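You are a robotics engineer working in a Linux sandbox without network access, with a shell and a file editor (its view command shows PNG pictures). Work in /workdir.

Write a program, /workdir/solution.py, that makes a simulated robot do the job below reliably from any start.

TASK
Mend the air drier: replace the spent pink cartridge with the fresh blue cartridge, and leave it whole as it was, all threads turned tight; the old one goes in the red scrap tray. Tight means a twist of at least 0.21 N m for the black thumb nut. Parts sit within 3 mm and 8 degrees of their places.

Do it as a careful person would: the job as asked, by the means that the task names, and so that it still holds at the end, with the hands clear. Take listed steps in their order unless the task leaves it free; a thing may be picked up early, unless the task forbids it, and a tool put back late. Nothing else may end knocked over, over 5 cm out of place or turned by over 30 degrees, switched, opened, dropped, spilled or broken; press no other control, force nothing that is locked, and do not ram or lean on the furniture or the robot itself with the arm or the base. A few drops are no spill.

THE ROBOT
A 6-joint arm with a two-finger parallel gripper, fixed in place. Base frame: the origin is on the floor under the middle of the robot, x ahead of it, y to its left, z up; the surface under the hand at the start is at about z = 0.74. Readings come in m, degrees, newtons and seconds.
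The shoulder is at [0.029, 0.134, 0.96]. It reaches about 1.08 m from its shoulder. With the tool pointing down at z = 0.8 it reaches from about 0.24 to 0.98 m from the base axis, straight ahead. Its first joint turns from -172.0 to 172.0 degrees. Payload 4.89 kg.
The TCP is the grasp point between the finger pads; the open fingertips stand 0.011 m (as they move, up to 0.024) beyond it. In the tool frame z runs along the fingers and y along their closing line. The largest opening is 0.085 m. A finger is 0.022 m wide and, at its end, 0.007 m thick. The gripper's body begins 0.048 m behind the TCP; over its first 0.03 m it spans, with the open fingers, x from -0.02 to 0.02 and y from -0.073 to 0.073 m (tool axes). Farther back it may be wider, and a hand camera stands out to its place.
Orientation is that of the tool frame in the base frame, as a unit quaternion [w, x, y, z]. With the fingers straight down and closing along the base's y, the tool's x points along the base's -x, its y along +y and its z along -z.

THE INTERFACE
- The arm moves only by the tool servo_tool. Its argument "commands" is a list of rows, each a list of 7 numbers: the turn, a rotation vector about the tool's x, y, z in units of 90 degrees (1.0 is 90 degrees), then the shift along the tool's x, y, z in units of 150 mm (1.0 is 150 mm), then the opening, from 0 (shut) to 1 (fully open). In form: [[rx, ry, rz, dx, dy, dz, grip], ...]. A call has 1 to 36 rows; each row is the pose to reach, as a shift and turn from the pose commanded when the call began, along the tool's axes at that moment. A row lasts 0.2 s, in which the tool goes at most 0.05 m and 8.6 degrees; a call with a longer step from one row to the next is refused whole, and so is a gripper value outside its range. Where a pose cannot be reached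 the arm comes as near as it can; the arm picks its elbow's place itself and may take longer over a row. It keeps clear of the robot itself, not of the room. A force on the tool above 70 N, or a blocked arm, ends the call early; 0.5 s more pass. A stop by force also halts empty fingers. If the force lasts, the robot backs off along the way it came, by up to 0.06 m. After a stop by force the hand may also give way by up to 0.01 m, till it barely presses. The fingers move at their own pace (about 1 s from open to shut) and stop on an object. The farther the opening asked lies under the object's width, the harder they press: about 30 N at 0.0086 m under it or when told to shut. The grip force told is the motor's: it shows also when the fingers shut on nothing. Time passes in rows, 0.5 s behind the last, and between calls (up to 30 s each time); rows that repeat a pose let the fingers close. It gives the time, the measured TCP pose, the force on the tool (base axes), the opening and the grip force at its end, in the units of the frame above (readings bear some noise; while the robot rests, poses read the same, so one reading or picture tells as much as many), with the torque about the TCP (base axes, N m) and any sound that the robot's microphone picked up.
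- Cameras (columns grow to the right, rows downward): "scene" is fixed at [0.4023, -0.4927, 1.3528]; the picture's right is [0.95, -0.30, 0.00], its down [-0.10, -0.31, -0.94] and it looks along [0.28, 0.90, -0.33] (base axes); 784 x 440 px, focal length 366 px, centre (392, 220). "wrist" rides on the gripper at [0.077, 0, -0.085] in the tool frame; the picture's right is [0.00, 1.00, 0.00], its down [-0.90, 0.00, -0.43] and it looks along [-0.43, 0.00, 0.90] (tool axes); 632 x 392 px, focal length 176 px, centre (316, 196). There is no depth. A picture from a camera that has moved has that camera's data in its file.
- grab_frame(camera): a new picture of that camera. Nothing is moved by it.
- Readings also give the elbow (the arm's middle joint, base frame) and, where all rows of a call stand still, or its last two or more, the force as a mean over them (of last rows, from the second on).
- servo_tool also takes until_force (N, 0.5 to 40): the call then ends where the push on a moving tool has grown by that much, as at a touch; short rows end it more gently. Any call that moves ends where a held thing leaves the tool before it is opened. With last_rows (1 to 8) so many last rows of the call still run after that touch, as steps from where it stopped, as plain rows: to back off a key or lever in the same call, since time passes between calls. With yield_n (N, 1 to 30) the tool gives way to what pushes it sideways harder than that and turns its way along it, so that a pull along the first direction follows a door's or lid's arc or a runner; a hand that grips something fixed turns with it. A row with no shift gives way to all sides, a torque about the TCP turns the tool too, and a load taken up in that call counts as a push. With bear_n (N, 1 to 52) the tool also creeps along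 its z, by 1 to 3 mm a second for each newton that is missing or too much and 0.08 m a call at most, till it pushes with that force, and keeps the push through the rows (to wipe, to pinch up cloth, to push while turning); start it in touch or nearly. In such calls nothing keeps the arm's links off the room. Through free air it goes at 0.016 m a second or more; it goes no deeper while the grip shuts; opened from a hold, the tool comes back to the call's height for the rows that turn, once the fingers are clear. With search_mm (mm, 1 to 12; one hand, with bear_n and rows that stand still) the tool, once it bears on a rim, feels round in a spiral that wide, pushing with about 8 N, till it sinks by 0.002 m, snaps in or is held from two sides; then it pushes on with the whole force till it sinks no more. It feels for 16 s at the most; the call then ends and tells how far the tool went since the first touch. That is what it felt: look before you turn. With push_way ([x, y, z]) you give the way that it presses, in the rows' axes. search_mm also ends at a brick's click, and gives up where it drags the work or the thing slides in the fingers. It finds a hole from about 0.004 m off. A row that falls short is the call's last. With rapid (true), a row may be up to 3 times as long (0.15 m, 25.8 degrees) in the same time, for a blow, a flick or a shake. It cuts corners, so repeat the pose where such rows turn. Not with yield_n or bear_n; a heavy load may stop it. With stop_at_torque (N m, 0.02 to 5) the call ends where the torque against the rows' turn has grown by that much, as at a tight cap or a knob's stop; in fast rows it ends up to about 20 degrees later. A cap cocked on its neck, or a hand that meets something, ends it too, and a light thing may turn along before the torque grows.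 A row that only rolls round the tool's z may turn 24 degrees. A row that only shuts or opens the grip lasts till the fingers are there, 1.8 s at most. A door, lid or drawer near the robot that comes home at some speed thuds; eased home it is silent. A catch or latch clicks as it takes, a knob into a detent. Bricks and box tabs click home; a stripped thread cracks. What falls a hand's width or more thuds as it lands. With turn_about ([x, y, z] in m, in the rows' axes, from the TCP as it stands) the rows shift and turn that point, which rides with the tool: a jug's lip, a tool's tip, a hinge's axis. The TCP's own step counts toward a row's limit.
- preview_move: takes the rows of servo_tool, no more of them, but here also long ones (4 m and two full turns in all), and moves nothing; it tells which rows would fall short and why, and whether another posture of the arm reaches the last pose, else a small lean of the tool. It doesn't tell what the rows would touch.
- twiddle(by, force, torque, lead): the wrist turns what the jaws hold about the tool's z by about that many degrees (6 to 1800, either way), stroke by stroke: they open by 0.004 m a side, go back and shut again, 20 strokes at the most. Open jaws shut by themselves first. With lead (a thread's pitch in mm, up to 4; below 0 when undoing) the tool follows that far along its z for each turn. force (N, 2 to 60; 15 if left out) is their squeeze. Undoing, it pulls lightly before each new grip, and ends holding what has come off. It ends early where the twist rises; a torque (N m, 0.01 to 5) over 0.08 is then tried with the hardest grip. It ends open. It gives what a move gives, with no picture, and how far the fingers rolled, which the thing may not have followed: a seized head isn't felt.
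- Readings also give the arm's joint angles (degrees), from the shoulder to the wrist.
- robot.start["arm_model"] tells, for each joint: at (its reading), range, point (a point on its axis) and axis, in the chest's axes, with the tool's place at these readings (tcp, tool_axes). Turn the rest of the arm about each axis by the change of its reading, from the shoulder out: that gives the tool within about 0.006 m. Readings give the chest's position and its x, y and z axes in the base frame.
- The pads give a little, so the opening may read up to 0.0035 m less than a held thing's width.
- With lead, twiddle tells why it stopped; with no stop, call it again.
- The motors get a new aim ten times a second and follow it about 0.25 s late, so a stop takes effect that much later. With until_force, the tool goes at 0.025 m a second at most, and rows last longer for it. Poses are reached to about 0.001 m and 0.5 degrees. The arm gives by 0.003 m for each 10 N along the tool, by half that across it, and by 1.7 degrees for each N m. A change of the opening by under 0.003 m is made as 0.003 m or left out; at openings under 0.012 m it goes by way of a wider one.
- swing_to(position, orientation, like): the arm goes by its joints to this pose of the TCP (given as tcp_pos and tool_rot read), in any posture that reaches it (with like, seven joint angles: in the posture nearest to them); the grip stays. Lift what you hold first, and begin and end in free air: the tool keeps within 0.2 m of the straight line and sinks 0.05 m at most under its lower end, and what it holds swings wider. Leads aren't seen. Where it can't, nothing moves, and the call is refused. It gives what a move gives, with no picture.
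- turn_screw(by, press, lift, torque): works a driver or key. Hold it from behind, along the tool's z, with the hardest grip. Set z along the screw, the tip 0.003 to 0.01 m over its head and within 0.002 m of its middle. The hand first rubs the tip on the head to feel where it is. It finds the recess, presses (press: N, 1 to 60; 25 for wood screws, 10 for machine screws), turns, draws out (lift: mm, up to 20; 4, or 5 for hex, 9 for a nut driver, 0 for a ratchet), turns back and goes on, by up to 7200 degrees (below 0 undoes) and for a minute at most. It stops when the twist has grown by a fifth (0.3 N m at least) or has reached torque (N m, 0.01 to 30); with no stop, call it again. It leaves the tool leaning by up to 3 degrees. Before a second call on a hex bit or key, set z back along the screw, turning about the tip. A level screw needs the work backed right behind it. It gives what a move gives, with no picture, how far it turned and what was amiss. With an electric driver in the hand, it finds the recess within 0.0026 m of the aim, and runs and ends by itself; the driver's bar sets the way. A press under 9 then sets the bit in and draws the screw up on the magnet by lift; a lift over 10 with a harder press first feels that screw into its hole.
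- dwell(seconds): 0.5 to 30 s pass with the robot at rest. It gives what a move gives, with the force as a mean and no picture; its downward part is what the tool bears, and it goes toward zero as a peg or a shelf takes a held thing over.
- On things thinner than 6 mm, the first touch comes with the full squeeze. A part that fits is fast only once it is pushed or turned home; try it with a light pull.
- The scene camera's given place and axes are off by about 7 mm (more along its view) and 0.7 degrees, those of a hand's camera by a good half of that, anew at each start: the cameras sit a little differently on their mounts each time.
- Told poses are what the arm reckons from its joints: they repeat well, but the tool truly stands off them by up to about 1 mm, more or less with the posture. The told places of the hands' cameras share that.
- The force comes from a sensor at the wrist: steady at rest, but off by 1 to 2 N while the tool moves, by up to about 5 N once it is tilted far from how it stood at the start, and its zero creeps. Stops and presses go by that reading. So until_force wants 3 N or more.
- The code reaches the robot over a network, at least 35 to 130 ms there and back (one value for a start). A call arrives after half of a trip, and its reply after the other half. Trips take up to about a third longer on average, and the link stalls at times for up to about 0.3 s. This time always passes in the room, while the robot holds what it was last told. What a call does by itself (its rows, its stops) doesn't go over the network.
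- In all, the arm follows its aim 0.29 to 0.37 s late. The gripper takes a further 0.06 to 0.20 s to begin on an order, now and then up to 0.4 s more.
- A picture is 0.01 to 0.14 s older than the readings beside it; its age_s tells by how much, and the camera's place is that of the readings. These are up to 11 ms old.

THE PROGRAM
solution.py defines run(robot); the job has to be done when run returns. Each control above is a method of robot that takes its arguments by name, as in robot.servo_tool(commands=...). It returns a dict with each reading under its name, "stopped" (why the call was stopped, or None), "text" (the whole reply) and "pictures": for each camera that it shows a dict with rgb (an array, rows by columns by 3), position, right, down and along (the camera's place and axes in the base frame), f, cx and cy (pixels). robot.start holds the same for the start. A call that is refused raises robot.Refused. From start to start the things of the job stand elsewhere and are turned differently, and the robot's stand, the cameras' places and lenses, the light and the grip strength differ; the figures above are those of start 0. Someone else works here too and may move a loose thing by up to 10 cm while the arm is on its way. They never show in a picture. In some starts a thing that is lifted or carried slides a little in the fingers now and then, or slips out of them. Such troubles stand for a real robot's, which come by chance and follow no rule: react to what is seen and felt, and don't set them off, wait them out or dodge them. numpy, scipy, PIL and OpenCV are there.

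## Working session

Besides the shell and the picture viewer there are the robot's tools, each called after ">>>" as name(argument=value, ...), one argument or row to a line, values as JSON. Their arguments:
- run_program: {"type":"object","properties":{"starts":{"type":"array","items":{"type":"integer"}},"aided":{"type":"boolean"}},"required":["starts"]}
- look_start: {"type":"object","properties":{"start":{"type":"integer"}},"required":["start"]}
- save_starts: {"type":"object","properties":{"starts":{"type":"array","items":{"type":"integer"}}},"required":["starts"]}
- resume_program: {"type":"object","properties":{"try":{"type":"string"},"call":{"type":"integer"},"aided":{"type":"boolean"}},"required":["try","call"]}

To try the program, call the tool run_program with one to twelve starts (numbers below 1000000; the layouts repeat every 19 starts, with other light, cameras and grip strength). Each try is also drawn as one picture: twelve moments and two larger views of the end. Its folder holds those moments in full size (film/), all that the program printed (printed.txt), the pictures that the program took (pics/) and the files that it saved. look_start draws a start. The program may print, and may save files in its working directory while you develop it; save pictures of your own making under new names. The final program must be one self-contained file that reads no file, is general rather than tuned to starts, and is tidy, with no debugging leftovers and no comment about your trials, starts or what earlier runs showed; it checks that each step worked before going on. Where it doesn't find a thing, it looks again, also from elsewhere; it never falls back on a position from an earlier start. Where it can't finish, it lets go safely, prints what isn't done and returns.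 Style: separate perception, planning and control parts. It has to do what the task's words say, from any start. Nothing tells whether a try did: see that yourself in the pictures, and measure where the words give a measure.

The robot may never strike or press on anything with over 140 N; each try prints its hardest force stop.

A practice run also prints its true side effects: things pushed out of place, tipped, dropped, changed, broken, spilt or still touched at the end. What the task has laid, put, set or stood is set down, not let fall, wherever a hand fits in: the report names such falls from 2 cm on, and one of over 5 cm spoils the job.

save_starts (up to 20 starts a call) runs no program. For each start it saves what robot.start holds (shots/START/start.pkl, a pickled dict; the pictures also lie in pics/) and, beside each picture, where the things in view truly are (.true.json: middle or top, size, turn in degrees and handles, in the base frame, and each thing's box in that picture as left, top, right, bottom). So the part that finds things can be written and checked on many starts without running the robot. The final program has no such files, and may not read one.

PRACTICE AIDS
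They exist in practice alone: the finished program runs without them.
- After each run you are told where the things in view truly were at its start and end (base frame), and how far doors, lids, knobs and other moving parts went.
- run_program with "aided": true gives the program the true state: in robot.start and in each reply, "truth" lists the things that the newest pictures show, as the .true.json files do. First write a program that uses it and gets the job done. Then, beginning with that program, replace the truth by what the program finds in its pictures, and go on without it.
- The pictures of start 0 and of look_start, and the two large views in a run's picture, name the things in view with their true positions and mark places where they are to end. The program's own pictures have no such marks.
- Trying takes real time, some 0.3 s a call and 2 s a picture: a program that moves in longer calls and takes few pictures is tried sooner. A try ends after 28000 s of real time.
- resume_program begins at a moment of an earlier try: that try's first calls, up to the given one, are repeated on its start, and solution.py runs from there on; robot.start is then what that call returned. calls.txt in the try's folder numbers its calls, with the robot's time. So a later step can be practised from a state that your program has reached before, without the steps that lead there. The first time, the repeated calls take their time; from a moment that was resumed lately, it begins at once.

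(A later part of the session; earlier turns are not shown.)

View /workdir/pics/a.png

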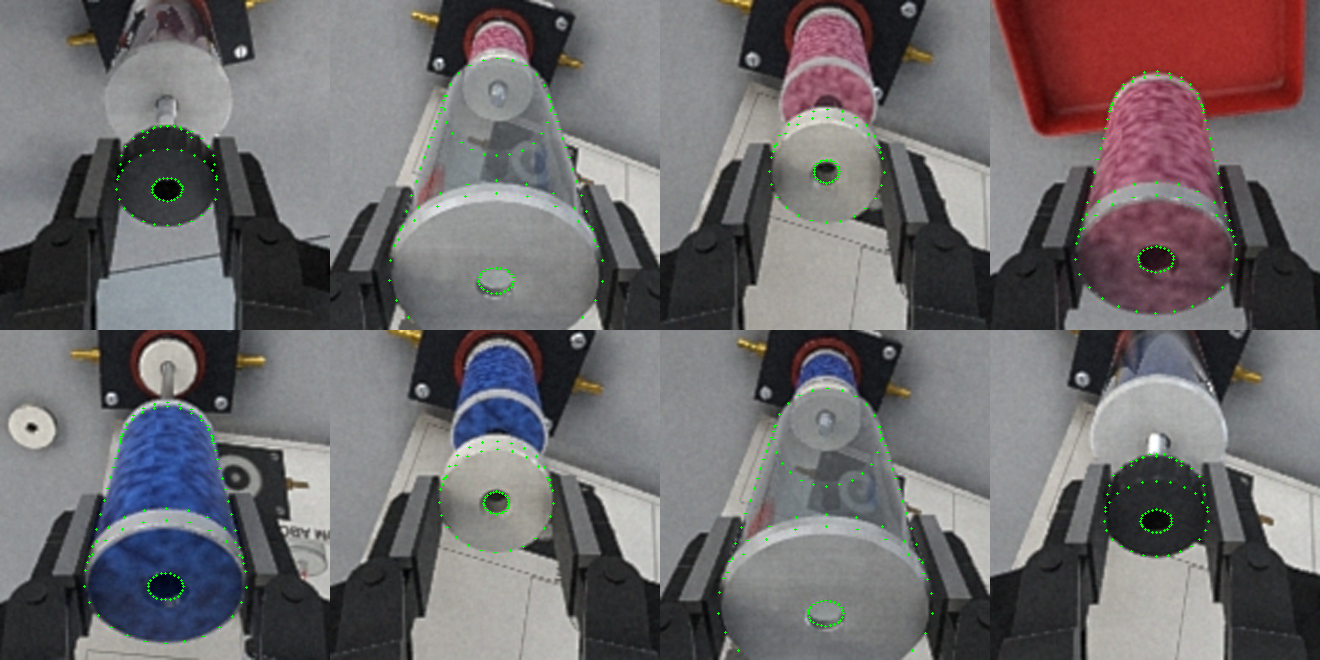

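```bash
cd /workdir && ls && cat build.sh && cat src/a_head.py && cat src/b_percept.py
```

```text
base.py
build.sh
cal0.py
core.py
dev.txt
exp
exp.sh
falls.py
held.py
mont.py
pics
runs
sh.py
shots
solution.py
src
start0
t1.py
t2.py
t3.py
t4.py
v1
#!/bin/bash
cd /workdir
cat src/[a-y]_*.py > core.py
if [ "$1" = final ]; then cp core.py solution.py; else cat core.py src/z_dev.py > solution.py; fi
python3 -c "import solution"
"""Replace the cartridge of the air drier.

The drier is a stack on a tie rod: seal, felt pad, cartridge, felt pad, hood, thumb nut.
Lengths are in metres, angles in degrees, forces in newtons.
"""
from dataclasses import dataclass, replace
from functools import cached_property
from itertools import pairwise

import cv2
import numpy as np
from scipy import ndimage
from scipy.optimize import least_squares, minimize
from scipy.spatial.transform import Rotation

UP = np.array([0.0, 0.0, 1.0])
NOMINAL_BENCH = 0.74


@dataclass(frozen=True)
class Part:
    """A round part of the drier."""
    name: str
    pieces: tuple   # its cylinders from the top down, each as (radius, length, look)
    leans: tuple    # how far its axis may stand off upright when it rests on the bench
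    seat: float     # height of its foot over the bench when fitted
    depth: float    # how far under its top the TCP grips it
    squeeze: float  # the opening to ask for when holding it

    @property
    def radius(self):
        return self.pieces[0][0]

    @property
    def looks(self):
        return self.pieces[0][2]

    @cached_property
    def height(self):
        return sum(length for _, length, _ in self.pieces)

    @property
    def opening(self):
        """The opening at which the fingers pass it freely."""
        return 2 * self.radius + 0.022

    def rise(self, lean):
        """The height of its top over its lowest point at this lean."""
        up, out = np.cos(np.radians(lean)), abs(np.sin(np.radians(lean)))
        depths = np.cumsum([length for _, length, _ in self.pieces])
        return max(max(depth * up, (depth - length) * up) + radius * out
                   for (radius, length, _), depth in zip(self.pieces, depths))


def cartridge(name, colour):
    return Part(name, tuple((0.021, length, colour) for length in (0.005, 0.074, 0.005)), (0, 90), 0.046, 0.010, 0.0)


NUT = Part("thumb nut", ((0.0153, 0.0113, "dark"), (0.0095, 0.0087, "brass")), (0, 46, 90, 180), 0.145, -0.006, 0.0)
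HOOD = Part("hood", ((0.028, 0.005, "light"), (0.028, 0.108, "clear")), (0, 90, 180), 0.032, 0.012, 0.0)
PAD = Part("felt pad", ((0.021, 0.009, "light"),), (0, 45, 90), 0.130, -0.0155, 0.0365)
SPENT = cartridge("spent cartridge", "pink")
FRESH = cartridge("fresh cartridge", "blue")

BORE_RADIUS = 0.0046
ROD_TOP = 0.158
DRIER_TOP = NUT.seat + NUT.height
BLOCK_RADIUS, BLOCK_TOP = 0.068, 0.032
TRAY_SIZE, TRAY_RIM, TRAY_FLOOR = np.array([0.16, 0.12]), 0.03, 0.004
LEAFLET_WIDTH, LEAFLET_SLOPE = 0.42, 2.0
THREAD_PITCH_MM = 1.25
TIGHT_TORQUE = 0.32

MAX_OPENING = 0.085
WRIST_RADIUS = 0.065
CAMERA_PLACE = np.array([0.0768, 0.0, -0.0851])
CAMERA_AXES = np.array([[0, 1, 0], [-0.90265, 0, -0.43037], [-0.43037, 0, 0.90265]]).T


class Setback(Exception):
    """A step could not be done."""


def unit(vector):
    return vector / np.linalg.norm(vector, axis=-1, keepdims=True)


def heading(angle):
    """The level unit vector(s) at this azimuth."""
    angle = np.radians(angle)
    return np.stack([np.cos(angle), np.sin(angle), np.zeros_like(angle)], axis=-1)


def at_height(point, z):
    return np.array([point[0], point[1], z])


def apart(a, b):
    """The level distance between points."""
    return np.linalg.norm(np.asarray(a)[..., :2] - np.asarray(b)[..., :2], axis=-1)


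def wrap(angle):
    return (angle + 180.0) % 360.0 - 180.0


@dataclass(frozen=True)
class Lie:
    """How a round part lies: the middle of its top face, and its axis from foot to top."""
    top: np.ndarray
    axis: np.ndarray

    @classmethod
    def standing(cls, part, foot):
        return cls(foot + UP * part.height, UP)

    @classmethod
    def resting(cls, part, point, lean, azimuth):
        """The part at rest with its middle over this point, its top leaning toward the azimuth."""
        axis = np.cos(np.radians(lean)) * UP + np.sin(np.radians(lean)) * heading(azimuth)
        return cls(at_height(point + axis * part.height / 2, point[2] + part.rise(lean)), axis)

    def shifted(self, shift):
        return Lie(self.top + shift, self.axis)

    def at_depth(self, depth):
        return self.top - np.multiply.outer(depth, self.axis)

    @property
    def lean(self):
        return np.degrees(np.arccos(np.clip(self.axis[2], -1, 1)))


def fingertip_reach(opening):
    """How far the fingertips stand beyond the TCP at this opening."""
    return 0.024 - 0.013 * (opening / MAX_OPENING) ** 2.3


# ----------------------------------------------------------------------------------------------
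# Perception
# ----------------------------------------------------------------------------------------------

class View:
    """A picture, with the place and axes of its camera."""

    def __init__(self, picture, place=None, axes=None):
        rgb = np.asarray(picture["rgb"], np.float32)
        grey = rgb.mean(axis=2)
        typical = np.median(rgb[grey >= np.median(grey)], axis=0)
        self.rgb = rgb / typical
        self.focal = picture["f"]
        self.centre = np.array([picture["cx"], picture["cy"]]) - 0.5
        self.place = np.asarray(picture["position"]) if place is None else place
        self.axes = np.column_stack([picture[k] for k in ("right", "down", "along")]) if axes is None else axes
        self.hidden = np.zeros(grey.shape, bool)
        self._images = {}

    def _image(self, key, make):
        if key not in self._images:
            self._images[key] = make()
        return self._images[key]

    @cached_property
    def smooth(self):
        return cv2.GaussianBlur(self.rgb, (0, 0), 0.7)

    @cached_property
    def relative(self):
        """The colours as multiples of those of the plain bench nearby."""
        plain = (self.feature("tint") < 0.15) & (self.feature("light") > 0.5)
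        bench = np.clip(np.where(plain[..., None], self.smooth, 0.9) * 150, 0, 255).astype(np.uint8)
        return self.smooth * 150 / cv2.GaussianBlur(cv2.medianBlur(bench, 71).astype(np.float32), (0, 0), 5)

    def feature(self, name):
        """An image that is high where the picture has this look."""
        r, g, b = np.moveaxis(self.smooth, 2, 0)
        grey = self._image("light", lambda: (r + g + b) / 3)
        return self._image(name, {
            "light": lambda: grey,
            "dark": lambda: -grey,
            "blue": lambda: (b - (r + g) / 2) / (grey + 0.15),
            "pink": lambda: np.minimum(r - g, 2.5 * (b - g)) / (grey + 0.15),
            "red": lambda: (r - g - 3 * np.maximum(b - g, 0)) / (grey + 0.15),
            "brass": lambda: np.minimum(g - b, r - b) / (grey + 0.15),
            "tint": lambda: (self.smooth.max(axis=2) - self.smooth.min(axis=2)) / (grey + 0.15),
        }[name])

    def likeness(self, look):
        """From -1 to 1, how much each pixel has this look; 0 where the hand is in the way."""
        def make():
            shade, cool = self.relative.mean(axis=2), self.relative[..., 2] - self.relative[..., 0]
            if look in ("blue", "pink", "brass"):
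                image = self.feature(look) / {"blue": 0.2, "pink": 0.07, "brass": 0.18}[look] - 1.5
            else:
                image = {"dark": np.minimum((0.62 - shade) / 0.12, (0.25 - self.feature("tint")) / 0.1),
                         "light": np.minimum((shade - 1.04) / 0.05, (0.25 - self.feature("tint")) / 0.1),
                         "clear": np.min([cool / 0.025 - 1, (0.25 - cool) / 0.05, (shade - 0.6) / 0.1], axis=0)}[look]
            return np.clip(image, -1, 1) * ~self.hidden

        return self._image(("like", look), make)

    def edges(self, blur):
        """Two images: the cosine and the sine of twice each edge's direction, fading to 0 off the edges."""
        def make():
            dx, dy = (cv2.Scharr(self.smooth, -1, *order) / 32 for order in ((1, 0), (0, 1)))
            strongest = ndimage.maximum_filter((dx ** 2 + dy ** 2).mean(axis=2), 3) + 0.012 ** 2
            return [ndimage.gaussian_filter(image.mean(axis=2) / strongest * ~self.hidden, blur)
                    for image in (dy ** 2 - dx ** 2, -2 * dx * dy)]

        return self._image(("edges", blur), make)

    def hide(self, centres, radii):
        """Mark what these spheres cover together as hidden."""
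        rims = centres[:, None] + radii[:, None, None] * (heading(np.arange(0.0, 360, 45)) @ self.axes.T)
        hull = cv2.convexHull(np.clip(self.project(rims.reshape(-1, 3)), -4000, 4000).astype(np.int32))
        self.hidden |= cv2.fillConvexPoly(np.zeros(self.hidden.shape, np.uint8), hull, 1) > 0

    def project(self, points):
        local = (points - self.place) @ self.axes
        depth = np.where(local[..., 2:] > 1e-3, local[..., 2:], 1e-9)
        return self.centre + self.focal * local[..., :2] / depth

    def sample(self, image, points, outside=np.nan):
        """The values of an image where these points of the room appear in it."""
        return read_pixels(image, self.project(points), outside)


def read_pixels(image, pixels, outside=np.nan):
    return ndimage.map_coordinates(image, [pixels[..., 1], pixels[..., 0]], order=1, cval=outside,
                                   output=np.float32)


def level_grid(middle, half_width, cell, z):
    """Points of a level square, as rows by columns by 3."""
    steps = np.arange(-round(half_width / cell), round(half_width / cell) + 1) * cell
    x, y = np.meshgrid(middle[0] + steps, middle[1] + steps, indexing="ij")
    return np.stack([x, y, np.full_like(x, z)], axis=-1)


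def peaks(score, grid, threshold, spacing, count):
    """The best separate maxima of a score over a grid, as (point, score)."""
    score, found = np.nan_to_num(score, nan=-np.inf), []
    while len(found) < count and score.max() > threshold:
        best = np.unravel_index(np.argmax(score), score.shape)
        found.append((grid[best].copy(), float(score[best])))
        score = np.where(apart(grid, grid[best]) < spacing, -np.inf, score)
    return found


def find_driers(views, bench):
    """Likely feet of the drier: a pink column on a dark block, under a dark nut."""
    grid = level_grid((0.0, 0.0), 1.1, 0.008, bench)
    score = np.zeros(grid.shape[:2])
    for view in views:
        pink = np.clip(view.feature("pink") / 0.15, 0, 1)
        dark = np.clip((0.6 - view.feature("light")) / 0.3, 0, 1)
        column = np.mean([view.sample(pink, grid + UP * z, 0) for z in np.linspace(0.06, 0.115, 5)], axis=0)
        block = np.mean([view.sample(dark, grid + UP * 0.02 + 0.04 * way, 0)
                         for way in heading(np.arange(0.0, 360, 45))], axis=0)
        score += column * (0.2 + block) * (0.4 + view.sample(dark, grid + UP * (DRIER_TOP - 0.006), 0))
    score[apart(grid, (0, 0)) < 0.25] = 0
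    return [point for point, _ in peaks(score, grid, 0.12, 0.1, 3)]


def find_tops(view, part, near, within, z):
    """Places at height z where the round top of a standing part shows, best first."""
    cell = 0.001 if within < 0.05 else 0.002
    margin = part.radius + 0.012
    grid = level_grid(near, within + margin, cell, z - face_shape(part)[1] / 2)
    offsets = level_grid((0, 0), margin, cell, 0)
    radius = apart(offsets, (0, 0))
    sector = np.floor(np.degrees(np.arctan2(offsets[..., 1], offsets[..., 0])) % 360 / 30)

    def sector_means(image, inner, outer):
        masks = [((sector == k) & (radius >= inner) & (radius <= outer)).astype(np.float32) for k in range(12)]
        return np.array([cv2.filter2D(image, -1, mask / mask.sum()) for mask in masks])

    flat = view.sample(view.feature(part.looks), grid)
    seen = ndimage.minimum_filter(np.isfinite(flat), int(2 * part.radius / cell))
    flat = np.nan_to_num(flat)
    face = sector_means(flat, 0.55 * part.radius, 0.85 * part.radius)
    if part.looks in ("dark", "light"):
        around = sector_means(flat, part.radius + 0.003, part.radius + 0.008)
        contrast = np.sort(face - around, axis=0)
        score = contrast[1:6].mean(axis=0) - face.std(axis=0) / 2
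    else:
        rim = sector_means(flat, part.radius - 0.0015, part.radius + 0.0025)
        score = np.sort(face - rim, axis=0)[1:6].mean(axis=0) * (face.min(axis=0) > 0.1)
    score[~seen | (apart(grid, near) > within)] = 0
    threshold = {"dark": 0.2, "light": 0.03, "blue": 0.1, "pink": 0.04}[part.looks]
    return [(at_height(point, z), value) for point, value in peaks(score, grid, threshold, part.radius, 3)]


def outline(view, top, axis, radius, length, count=72):
    """Points on the rims of a cylinder that bound it in a view, with their outward image normals."""
    first = unit(np.cross(axis, [0.3, 0.9, 0.1]))
    turn = np.linspace(0, 2 * np.pi, count, endpoint=False)[:, None]
    spokes = np.cos(turn) * first + np.sin(turn) * np.cross(axis, first)
    facing = spokes @ (view.place - top) > radius
    points = top + radius * spokes - length * facing[:, None] * axis
    pixels = view.project(points)
    along = view.project(points + 1e-4 * np.cross(axis, spokes)) - pixels
    normals = unit(np.column_stack([along[:, 1], -along[:, 0]]))
    outward = view.project(points + 1e-4 * spokes) - pixels
    return points, normals * np.sign((normals * outward).sum(axis=1, keepdims=True))


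def find_edges(image, pixels, normals, within, least):
    """Along each normal, the steepest fall of the image; and whether there is one."""
    steps = np.arange(-within - 2, within + 2.01, 0.25)
    profile = read_pixels(image, pixels[:, None] + normals[:, None] * steps[:, None])
    fall = np.nan_to_num(-4 * ndimage.gaussian_filter1d(profile, 2.0, axis=1, order=1))
    index = 8 + np.argmax((fall * (1 - 0.5 * (steps / (within + 2)) ** 2))[:, 8:-8], axis=1)
    before, peak, after = (fall[np.arange(len(index)), index + k] for k in (-1, 0, 1))
    shift = np.clip(0.5 * (before - after) / np.minimum(before - 2 * peak + after, -1e-9), -1, 1)
    return pixels + normals * (steps[index] + 0.25 * shift)[:, None], peak > least


EDGE_FALL = {"dark": 0.04, "light": 0.012, "blue": 0.04, "pink": 0.02}


def face_shape(part):
    """Radius and length of the cylinder that shows the part's look."""
    return part.pieces[0][:2] if part.looks in ("dark", "light") else (part.radius - 0.0015, 0.0)


def refine_top(view, part, top):
    """Fit the outline of a standing part; gives its top and the share of the outline that fits."""
    radius, length = face_shape(part)
    image, share = view.feature(part.looks), 0.0
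    for within in (4, 2.5, 1.5):
        points, normals = outline(view, top, UP, radius, length)
        edges, good = find_edges(image, view.project(points), normals, within, EDGE_FALL[part.looks])

        def misfit(x):
            moved = view.project(points + [x[0] / 1000, x[1] / 1000, 0])
            return np.append((((moved - edges) * normals).sum(axis=1) + x[2]) * good, x[2])

        fit = least_squares(misfit, np.zeros(3), loss="cauchy", f_scale=0.4)
        top = top + [fit.x[0] / 1000, fit.x[1] / 1000, 0]
        share = np.mean(good & (np.abs(fit.fun[:-1]) < 0.7))
    return top, share


class HandCamera:
    """The wrist camera, with a correction of its mount."""

    def __init__(self):
        self.correction = np.zeros(6)

    def mount(self, tool, correction=None):
        """Place and axes of the camera for a tool pose."""
        correction = self.correction if correction is None else correction
        turn = Rotation.from_rotvec(correction[3:], degrees=True).as_matrix()
        return tool.place + tool.axes @ (CAMERA_PLACE + correction[:3] / 1000), tool.axes @ CAMERA_AXES @ turn

    def view(self, picture, tool):
        return View(picture, *self.mount(tool))

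    def calibrate(self, shots, top):
        """Fit the mount and the nut's place to (view, tool pose, first guess of the nut's top) triples."""
        def misfit(x, sightings):
            errors = [x[:3] / 12, x[3:6] / 1.5, x[8:] / 2]
            for view, tool, offsets, normals, edges, good in sightings:
                view.place, view.axes = self.mount(tool, x[:6])
                pixels = view.project(offsets + top + [x[6] / 1000, x[7] / 1000, 0])
                errors.append((((pixels - edges) * normals).sum(axis=1) + x[8]) * good)
            return np.concatenate(errors)

        x = np.append(self.correction, np.zeros(3))
        for round_, within in enumerate((3, 3, 2, 1.5)):
            sightings = []
            for view, tool, guess in shots:
                seen = guess if round_ == 0 else top + [x[6] / 1000, x[7] / 1000, 0]
                points, normals = outline(view, seen, UP, *face_shape(NUT))
                edges, good = find_edges(view.feature("dark"), view.project(points), normals, within,
                                         EDGE_FALL["dark"])
                sightings.append((view, tool, points - seen, normals, edges, good))
            x = least_squares(misfit, x, args=(sightings,), loss="soft_l1" if round_ == 0 else "cauchy",
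                              f_scale=0.5).x
            errors = misfit(x, sightings)[7:]
        self.correction = x[:6]
        fitting = (np.abs(errors) < 0.8) & np.concatenate([s[-1] for s in sightings])
        return top + [x[6] / 1000, x[7] / 1000, 0], fitting.reshape(len(shots), -1).mean(axis=1)
```

```bash
cd /workdir && cat src/c_percept2.py src/c_percept3.py
```

```text
def bare_bench(view):
    """The pixels that show a plain grey surface."""
    grey = view.feature("light")
    level = cv2.medianBlur(np.clip(grey * 160, 0, 255).astype(np.uint8), 41) / 160
    slope = ndimage.gaussian_gradient_magnitude(grey, 1.0)
    return (np.abs(grey - level) < 0.12) & (slope < 0.018) & (grey > 0.5) & (view.feature("tint") < 0.1)


def map_bench(view, drier, cell=0.005):
    """A grid on the bench round the drier, and at each point the distance to the nearest rim or thing."""
    grid = level_grid(drier, 0.45, cell, drier[2])
    labels, _ = ndimage.label(ndimage.binary_opening(bare_bench(view), iterations=1))
    pixels = view.project(grid)
    patch = ndimage.map_coordinates(labels, [pixels[..., 1], pixels[..., 0]], order=0)
    beside = patch[(apart(grid, drier) < 0.15) & (patch > 0)]
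    if not beside.size:
        return grid, np.zeros(patch.shape)
    free = patch == np.bincount(beside).argmax()
    specks, count = ndimage.label(~free)
    free |= (np.bincount(specks.ravel(), minlength=count + 1) < 6)[specks]
    return grid, ndimage.distance_transform_edt(np.pad(free, 1))[1:-1, 1:-1] * cell


def find_leaflet(view, drier):
    """The two ends of the foot of the cream leaflet that leans behind the drier, and the way it leans."""
    grid = level_grid(drier, 0.45, 0.005, drier[2])
    r, g, b = (view.sample(channel, grid, 0) for channel in cv2.split(cv2.GaussianBlur(view.rgb, (0, 0), 1.5)))
    away = unit(at_height(drier - view.place, 0))
    warmth = (r + g - 2 * b) / (g + 0.01)
    plain = np.median(warmth[(g > 0.7) & (apart(grid, drier - 0.1 * away) < 0.12)])
    mask = (warmth > plain + 0.09) & (r - g < 0.2) & (g > 0.7) & ((grid - drier) @ away > -0.05)
    mask = ndimage.binary_opening(mask, iterations=2)
    labels, count = ndimage.label(ndimage.binary_dilation(mask, iterations=6))
    if not count:
        return None
    points = grid[mask & (labels == np.bincount(labels[mask]).argmax())]
    if len(points) < 300:
        return None
    hull = cv2.convexHull(points[:, :2].astype(np.float32))
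    corners = [at_height(c, drier[2]) for c in cv2.approxPolyDP(hull, 0.012, True)[:, 0]]
    edges = []
    for start, end in zip(corners, corners[1:] + corners[:1]):
        inward = unit(np.cross(UP, end - start))
        inward *= np.sign((points.mean(axis=0) - start) @ inward)
        edges.append((apart(start, end) * (inward @ away), start, end, inward))
    return max(edges, key=lambda edge: edge[0])[1:]


def find_tray(view, near, within, bench, hidden=None):
    """Middle and azimuth of the red tray, by matching its rim; hidden marks pixels to leave out."""
    cell = 0.004
    red = view.feature("red")
    votes = np.where(red > 0.45, 1.0, -1.0).astype(np.float32)
    if hidden is not None:
        votes[hidden] = 0
    grid = level_grid(near, within + 0.12, cell, bench + TRAY_RIM * 0.7)
    flat = view.sample(votes, grid, 0)
    offsets = level_grid((0, 0), 0.12, cell, 0)
    best = (0.0, None, 0.0)
    for angle in np.arange(0.0, 180, 5):
        beyond = (np.abs(offsets @ heading(np.array([angle, angle + 90])).T) - TRAY_SIZE / 2).max(axis=-1)
        inside, around = beyond < 0, (beyond > 0.004) & (beyond < 0.02)
        score = cv2.filter2D(flat, -1, (inside / inside.sum() - 0.5 * around / around.sum()).astype(np.float32))
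        score[apart(grid, near) > within] = -1
        index = np.unravel_index(np.argmax(score), score.shape)
        if score[index] > best[0]:
            best = (score[index], at_height(grid[index], bench), angle)
    return best[1:] if best[0] > 0.6 else None


def visible(part, lie, eye, points):
    """Which of these points of a part its own opaque pieces do not hide from the eye."""
    rays = points[:, None] + unit(eye - points)[:, None] * np.geomspace(0.001, 0.05, 8)[:, None] - lie.top
    depth = -rays @ lie.axis
    out = np.linalg.norm(rays + depth[..., None] * lie.axis, axis=-1)
    free, start = np.ones(len(points), bool), 0.0
    for radius, length, look in part.pieces:
        if look != "clear":
            free &= ~((out < radius - 0.00005) & (depth > start) & (depth < start + length)).any(axis=1)
        start += length
    return free


def sketch(part, lie, eye):
    """What the eye sees of a part: (points, short steps along) of its edges, and (points, areas) by look."""
    toward = eye - lie.top
    first = unit(toward - (toward @ lie.axis) * lie.axis + 1e-9)
    second = np.cross(lie.axis, first)
    turn = np.linspace(0, 2 * np.pi, 24, endpoint=False)[:, None]
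    spokes, rounds = np.cos(turn) * first + np.sin(turn) * second, np.cos(turn) * second - np.sin(turn) * first
    rings, lines, patches, start = set(), [], {}, 0.0
    for radius, length, look in part.pieces:
        count = int(length / 0.008) + 1
        middles = lie.at_depth(start + (np.arange(count) + 0.5) * length / count)
        graze = min(1.0, radius / max(toward @ first, 1e-9))
        for side in (-1, 1):
            lines.append((middles + radius * (graze * first + side * np.sqrt(1 - graze ** 2) * second),
                          np.tile(lie.axis * length / count, (count, 1))))
        wall = (middles[:, None] + radius * spokes[::2]).reshape(-1, 3)
        surfaces = [(wall, np.tile(spokes[::2], (count, 1)) * radius * length / count)]
        for depth, outward in ((start, lie.axis), (start + length, -lie.axis)):
            rings.add((radius, round(depth, 4)))
            if look != "clear":
                rings.add((BORE_RADIUS, round(depth, 4)))
                surfaces.append((lie.at_depth(depth) + 0.7 * radius * spokes[::2], outward * radius ** 2 / 2))
        for points, normals in surfaces:
            areas = np.maximum((unit(eye - points) * normals).sum(axis=1), 0) * visible(part, lie, eye, points)
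            patches.setdefault(look, []).append((points[areas > 0], areas[areas > 0]))
        start += length
    lines += [(lie.at_depth(depth) + radius * spokes, rounds * radius * turn[1]) for radius, depth in sorted(rings)]
    points, steps = map(np.concatenate, zip(*lines))
    seen = visible(part, lie, eye, points)
    return (points[seen], steps[seen]), {look: [*map(np.concatenate, zip(*both))] for look, both in patches.items()}


def match(views, part, lie, shifts, blur=0.0):
    """For each shift of the part from this lie: how well the views show its edges, and its colours."""
    edge, colour = np.zeros(len(shifts)), np.zeros(len(shifts))
    for view in views:
        (points, steps), patches = sketch(part, lie, view.place)
        way = (view.project(points + steps / 2) - view.project(points - steps / 2)) @ [1, 1j]
        weights = way ** 2 / (np.abs(way) + 1e-9) / np.abs(way).sum()
        pixels = view.project(points + shifts[:, None])
        cosine, sine = (read_pixels(image, pixels, 0) for image in view.edges(blur))
        edge += cosine @ weights.real + sine @ weights.imag
        shares = {look: np.sqrt(areas.sum()) + 1e-9 for look, (_, areas) in patches.items()}
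        for look, (points, areas) in patches.items():
            likeness = view.sample(view.likeness(look), points + shifts[:, None], 0)
            colour += likeness @ areas / shares[look] / sum(shares.values())
    return edge / len(views), colour / len(views)


def climb(score, count):
    """The best values near zero for the count arguments of a score, each scaled to about a millimetre."""
    simplex = np.vstack([np.zeros(count), 1.5 * np.eye(count)])
    return minimize(lambda x: -score(x), np.zeros(count), method="Nelder-Mead",
                    options={"initial_simplex": simplex, "xatol": 0.1, "fatol": 0.002, "maxfev": 250}).x


def polish(views, part, lie):
    """Fit the place and axis of a part to the views; gives its lie and the score of the fit."""
    middle = lie.at_depth(part.height / 2)
    first = unit(np.cross(lie.axis, [0.3, 0.9, 0.1]))
    turns = np.array([first, np.cross(lie.axis, first)]) / max(part.radius, part.height / 2)

    def varied(x):
        axis = unit(lie.axis + x[3:] / 1000 @ turns)
        return Lie(middle + x[:3] / 1000 + axis * part.height / 2, axis)

    def score(x):
        edge, colour = match(views, part, varied(x), np.zeros((1, 3)), 0.5)
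        return edge[0] + 0.3 * colour[0]

    best = climb(score, 5)
    return varied(best), score(best)


def suspects(views, part, near, within, bench):
    """Points of the bench over which the views agree on the part's colours."""
    cell, found = 0.005, []
    looks = {look for _, _, look in part.pieces}
    for z in {round(part.rise(0) - 0.003, 3), part.radius}:
        grid = level_grid(near, within, cell, bench + z)
        votes = np.mean([np.max([view.sample(view.likeness(look), grid, 0) for look in looks], axis=0)
                         for view in views], axis=0)
        size = 2 * int(0.7 * part.radius / cell) + 1
        score = ndimage.uniform_filter(votes, size) - 0.7 * ndimage.uniform_filter(votes, 3 * size + 2)
        found += peaks(score, grid, 0.35, 0.04, 4)
    return [at_height(point, bench) for point, _ in found]


def find_part(views, part, points, spread):
    """The lie that fits the views best, and its score, of those at rest within spread of these points."""
    shifts = level_grid((0, 0), spread, 0.003, 0).reshape(-1, 3)
    step = 15 if part.height > 0.05 else 30
    options = []
    for point in points:
        for lean in part.leans:
            for azimuth in np.arange(0.0, 360, step if 0 < lean < 180 else 360):
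                lie = Lie.resting(part, point, lean, azimuth)
                edge, colour = match(views, part, lie, shifts, 1.2)
                score = edge + 0.2 * colour
                options.append((score.max(), lie.shifted(shifts[score.argmax()])))
    best = sorted(options, key=lambda option: -option[0])[:4]
    return max((polish(views, part, lie) for _, lie in best), key=lambda fit: fit[1], default=(None, 0.0))


def find_in_hand(view, part, lie, hand_axes):
    """The lie of a held part, which may have slid between the fingers or turned about their closing line."""
    pivot = lie.at_depth(min(0.02, part.height / 2))

    def turned(angle):
        turn = Rotation.from_rotvec(hand_axes[:, 1] * angle, degrees=True)
        return Lie(pivot + turn.apply(lie.top - pivot), turn.apply(lie.axis))

    def score(moved):
        return match([view], part, moved, np.zeros((1, 3)), 0.6)[0][0]

    slides = np.array([(x, 0, z) for x in np.arange(-0.012, 0.0121, 0.001) for z in np.arange(-0.021, 0.0211, 0.0015)])
    options = []
    for angle in np.arange(-30.0, 31, 3):
        edge = match([view], part, turned(angle), slides @ hand_axes.T, 1.0)[0] - 3 * np.linalg.norm(slides, axis=1)
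        options.append((edge.max() - abs(angle) / 500, angle, slides[edge.argmax()]))
    _, angle, slide = max(options, key=lambda option: option[0])

    def varied(x):
        return turned(angle + x[3]).shifted(hand_axes @ (slide + x[:3] / 2000))

    found = varied(climb(lambda x: score(varied(x)), 4))
    return found, score(found), score(lie)
```

```bash
cd /workdir && cat src/d_plan.py
```

```text
# ----------------------------------------------------------------------------------------------
# Planning
# ----------------------------------------------------------------------------------------------

@dataclass(frozen=True)
class Pose:
    """A tool pose. With no tilt the tool points down and the camera stands behind it, seen along yaw;
    a tilt swings the fingers forward, about their closing line."""
    place: np.ndarray
    yaw: float
    tilt: float = 0.0
    roll: float = 0.0

    @classmethod
    def from_reading(cls, reading):
        w, x, y, z = reading["tool_rot"]
        turn = Rotation.from_quat([x, y, z, w]) * Rotation.from_euler("y", 180, degrees=True)
        yaw, pitch, roll = turn.as_euler("ZYX", degrees=True)
        unwound = reading["joint angles"][0] - reading["joint angles"][-1]
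        return cls(np.array(reading["tcp_pos"], float), unwound + wrap(yaw - unwound), -pitch, roll)

    @property
    def angles(self):
        return np.array([self.yaw, self.tilt, self.roll])

    @cached_property
    def axes(self):
        return Rotation.from_euler("ZYX", self.angles * [1, -1, 1], degrees=True).as_matrix() * [-1, 1, -1]

    def locate(self, points):
        """Points of the tool frame, in the base frame."""
        return self.place + points @ self.axes.T

    def shifted(self, shift):
        return replace(self, place=self.place + shift)

    def at_height(self, z):
        return replace(self, place=at_height(self.place, z))

    def toward(self, other, share):
        return Pose(self.place + share * (other.place - self.place),
                    *(self.angles + share * (other.angles - self.angles)))

    def steps_to(self, other, stride):
        """Evenly spaced poses up to the other one."""
        count = max(1, int(np.ceil(np.linalg.norm(other.place - self.place) / stride)),
                    int(np.ceil(np.linalg.norm(other.angles - self.angles) / 8)))
        return [self.toward(other, k / count) for k in range(1, count + 1)]


@dataclass(frozen=True)
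class Grasp:
    """How a part sits in the hand: its top in the tool frame, and the tilt at which it is upright."""
    part: Part
    top: np.ndarray
    tilt: float

    @classmethod
    def of(cls, part, lie, tool):
        """The grasp on a part that the fingers have centred between them."""
        x, _, z = lie.axis @ tool.axes
        return cls(part, (lie.top - tool.place) @ tool.axes * [1, 0, 1], np.degrees(np.arctan2(-x, -z)))

    @property
    def axis(self):
        return -np.array([np.sin(np.radians(self.tilt)), 0, np.cos(np.radians(self.tilt))])

    def lie(self, tool):
        return Lie(tool.locate(self.top), tool.axes @ self.axis)

    def foot(self, tool):
        return self.lie(tool).at_depth(self.part.height)

    def tool_for(self, point, yaw, lean=0.0):
        """The tool pose that rests the part on this point, upright or leaning along yaw."""
        tool = Pose(np.zeros(3), yaw, self.tilt - lean)
        return tool.shifted(Lie.resting(self.part, point, lean, yaw).top - self.lie(tool).top)


class Reach:
    """Which poses the arm reaches in its present posture, from the link lengths of its model."""

    def __init__(self, start):
        model = start["arm_model"]
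        point, axis = np.array(model["point"]), np.array(model["axis"])
        across = np.eye(3) - np.outer(axis[1], axis[1])
        self.origin = np.array(start["chest position"]) + at_height(point[0], point[1][2])
        self.length = sum(np.linalg.norm(across @ (point[a] - point[b])) for a, b in ((3, 1), (4, 3)))
        self.side = (point[6] - point[0]) @ axis[1]
        self.link = abs((point[6] - point[5]) @ axis[5])
        self.hand = abs((np.array(model["tcp"]) - point[5]) @ axis[6])

    def azimuth(self, point):
        """The first joint's angle with the wrist over this point: the yaw at which the last joint is at rest."""
        x, y = (point - self.origin)[:2]
        return np.degrees(np.arctan2(y, x) - np.arcsin(min(1.0, self.side / np.hypot(x, y))))

    def wrist(self, pose):
        """The middles of the wrist's two housings, and the end of the forearm."""
        outer = pose.place - self.hand * pose.axes[:, 2]
        normal = heading(self.azimuth(outer) + 90)
        inner = outer - self.link * unit(np.cross(pose.axes[:, 2], normal))
        return np.array([outer, inner, inner - self.side * normal])

    def allows(self, pose):
        outer, inner, forearm = self.wrist(pose)
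        azimuth, link = self.azimuth(outer), unit(outer - inner)
        last = np.degrees(np.arctan2(-pose.axes[:, 1] @ link, pose.axes[:, 1] @ np.cross(link, pose.axes[:, 2])))
        last = pose.yaw - azimuth + wrap(last - pose.yaw + azimuth)
        return (np.linalg.norm(forearm - self.origin) < self.length - 0.005 and apart(outer, self.origin) > 0.33
                and abs(last) < 168 and abs(azimuth) < 165)

    def nearest(self, pose):
        """The pose, moved toward the middle of the arm's range as far as is needed to reach it."""
        out = at_height(pose.place - self.origin, 0)
        step = 0.005 * unit(out) * np.sign(0.6 - np.linalg.norm(out))
        return next((moved for moved in (pose.shifted(k * step) for k in range(80)) if self.allows(moved)), pose)


def finger_spheres(opening):
    """Spheres (x, y, z, radius) in the tool frame that cover the fingers."""
    half, tip, spheres = opening / 2, fingertip_reach(opening), []
    for side in (-1, 1):
        spheres += [(x, side * (half + 0.004), z, 0.004) for x in (-0.008, 0.008) for z in (tip - 0.004, tip - 0.018)]
        spheres += [(0, side * (half + 0.013), tip - 0.04, 0.016), (0, side * (half / 2 + 0.031), -0.06, 0.022)]
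    return np.array(spheres)


def hand_spheres(opening, grasp=None):
    """Spheres in the tool frame that cover the hand, its camera and what it holds."""
    spheres = [*finger_spheres(opening), (0, 0, -0.11, 0.045), (0, 0, -0.16, 0.045), (0, 0, -0.075, 0.03),
               (0.085, 0, -0.098, 0.026), (0.055, 0, -0.112, 0.02), (-0.05, 0, -0.115, 0.028)]
    if grasp is not None:
        part, rim = grasp.part, min(0.008, grasp.part.height / 2)
        across = np.cross(grasp.axis, [0, 1, 0])
        for down in np.linspace(rim, part.height - rim, int(part.height / 0.03) + 2):
            for x, y, _ in heading(np.arange(0.0, 360, 45)) * (part.radius - rim):
                spheres.append((*(grasp.top - down * grasp.axis + x * across + [0, y, 0]), rim))
    return np.array(spheres)


class Scene:
    """What stands on the bench, and how the hand gets about among it."""

    def __init__(self, reach, drier):
        self.reach = reach
        self.drier = drier
        self.bench = drier[2]
        self.stack = [SPENT, PAD, HOOD, NUT]
        self.loose = {}
        self.tray = self.leaflet = self.grid = self.room = None

    def seated(self, part):
        return Lie.standing(part, self.drier + UP * part.seat)

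    def obstacles(self, without=()):
        """Upright cylinders (x, y, radius, top) that cover the things, save those named."""
        posts = [(self.drier, BLOCK_RADIUS, self.bench + BLOCK_TOP)]
        if "stack" not in without:
            posts += [(self.drier, 0.004, self.bench + ROD_TOP), (self.drier, 0.021, self.bench + SPENT.seat)]
            posts += [(self.drier, part.radius, self.seated(part).top[2]) for part in self.stack]
        for part, lie in self.loose.items():
            if part not in without:
                posts += [(point, part.radius, point[2] + part.radius * apart(lie.axis, UP))
                          for point in lie.at_depth(np.linspace(0, part.height, 5))]
        if self.tray is not None:
            middle, angle = self.tray
            sides = heading(np.array([angle, angle + 90])) * TRAY_SIZE[:, None] / 2
            for share in np.linspace(-1, 1, 13):
                posts += [(middle + share * a + sign * b, 0.006, self.bench + TRAY_RIM)
                          for a, b in (sides, sides[::-1]) for sign in (-1, 1)]
        if self.leaflet is not None:
            start, end, lean = self.leaflet
            unseen = max(0.0, LEAFLET_WIDTH - apart(start, end))
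            for along in np.arange(-unseen, apart(start, end) + unseen, 0.02):
                posts += [(start + along * unit(end - start) + depth * lean, 0.012, self.bench + LEAFLET_SLOPE * depth)
                          for depth in np.arange(0.01, 0.15, 0.02)]
        return np.array([(place[0], place[1], radius, top) for place, radius, top in posts])

    def gap(self, pose, spheres, obstacles):
        """The least gap between the obstacles and the hand and wrist; -1 out of reach or in the bench."""
        centres = np.vstack([pose.locate(spheres[:, :3]), self.reach.wrist(pose)])[:, None]
        radii = np.append(spheres[:, 3], [WRIST_RADIUS] * 3)[:, None]
        if (centres[..., 2] - radii).min() < self.bench - 0.005 or not self.reach.allows(pose):
            return -1.0
        beside = np.maximum(apart(centres, obstacles) - obstacles[:, 2], 0)
        above = np.maximum(centres[..., 2] - obstacles[:, 3], 0)
        return float((np.hypot(beside, above) - radii).min())

    def route(self, start, goal, spheres, level):
        """The lowest up, across and down path, at this level or higher, that keeps clear of everything."""
        obstacles = self.obstacles()
        ends = [(end.place, self.gap(end, spheres, obstacles)) for end in (start, goal)]

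        def shortfall(pose):
            wanted = min(gap + np.linalg.norm(pose.place - place) / 2 for place, gap in ends)
            return min(0.02, wanted - 0.002) - self.gap(pose, spheres, obstacles)

        best = (0.016, None)
        lowest = max(level, min(start.place[2], goal.place[2]))
        for z in np.arange(lowest, max(lowest, self.bench + 0.35) + 0.001, 0.02):
            corners = [start, *(end.at_height(max(z, end.place[2])) for end in (start, goal)), goal]
            path = [self.reach.nearest(pose) for a, b in pairwise(corners) for pose in (*a.steps_to(b, 0.02), b)]
            best = min(best, (max(map(shortfall, path)), path), key=lambda option: option[0])
            if best[0] <= 0:
                break
        if best[1] is None or ends[1][1] == -1:
            raise Setback("there is no clear way for the hand")
        return best[1]

    def clearest(self, options, spheres, without=()):
        """Of (effort, poses) options, the poses that best combine little effort with room for the hand."""
        obstacles, best = self.obstacles(without), (np.inf, None)
        for effort, poses in sorted(options, key=lambda option: option[0]):
            if effort >= best[0]:
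                break
            gap = min(self.gap(pose, spheres, obstacles) for pose in poses)
            if gap > 0.002:
                best = min(best, (effort + 1200 * max(0.0, 0.02 - gap), poses), key=lambda option: option[0])
        if best[1] is None:
            raise Setback("the hand has no room there")
        return best[1]

    def yaws(self, point):
        """Yaws for the tool at this point, each with its effort."""
        return [(abs(turn) / 15, self.reach.azimuth(point) + turn) for turn in range(-165, 166, 15)]

    def upright_grip(self, part, top, lift, without):
        """A pose to grip an upright part in, and the same lifted."""
        tilts = range(-30, 31, 10) if part.depth > 0 else [0]
        grips = [(effort + abs(tilt) / 2.5, Pose(top - UP * part.depth, yaw, tilt))
                 for effort, yaw in self.yaws(top) for tilt in tilts]
        options = [(effort, [pose, pose.shifted(UP * lift)]) for effort, pose in grips]
        return self.clearest(options, hand_spheres(part.opening), without)

    def resting_yaw(self, grasp, point, lean=0.0, without=()):
        """A yaw at which the hand has room to rest the held part on this point and to let go."""
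        options = [(effort, [grasp.tool_for(point + UP * z, yaw, lean) for z in (0, 0.03, 0.06)])
                   for effort, yaw in self.yaws(point)]
        return self.clearest(options, hand_spheres(grasp.part.opening), without)[0].yaw

    def parking_place(self, part):
        """A free place on the bench near the drier, with room round it for the hand."""
        room = self.room.copy()
        spacing = np.full(room.shape, 0.15)
        for other, lie in self.loose.items():
            if other is not part:
                for end in lie.at_depth(np.array([0, other.height])):
                    spacing = np.minimum(spacing, apart(self.grid, end))
        if self.tray is not None:
            room = np.minimum(room, apart(self.grid, self.tray[0]) - 0.1)
        away = apart(self.grid, self.drier)
        stretch = apart(self.grid, self.reach.origin)
        cost = away + 4 * (0.15 - spacing) + 4 * np.maximum(0.14 - away, 0) + 4 * np.maximum(0.085 - room, 0)
        cost[(room < part.radius + 0.02) | (spacing < 0.08) | (stretch > 0.84) | (stretch < 0.4)] = np.inf
        if not np.isfinite(cost.min()):
            raise Setback(f"there is no room on the bench for the {part.name}")
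        return self.grid[np.unravel_index(np.argmin(cost), cost.shape)].copy()
```

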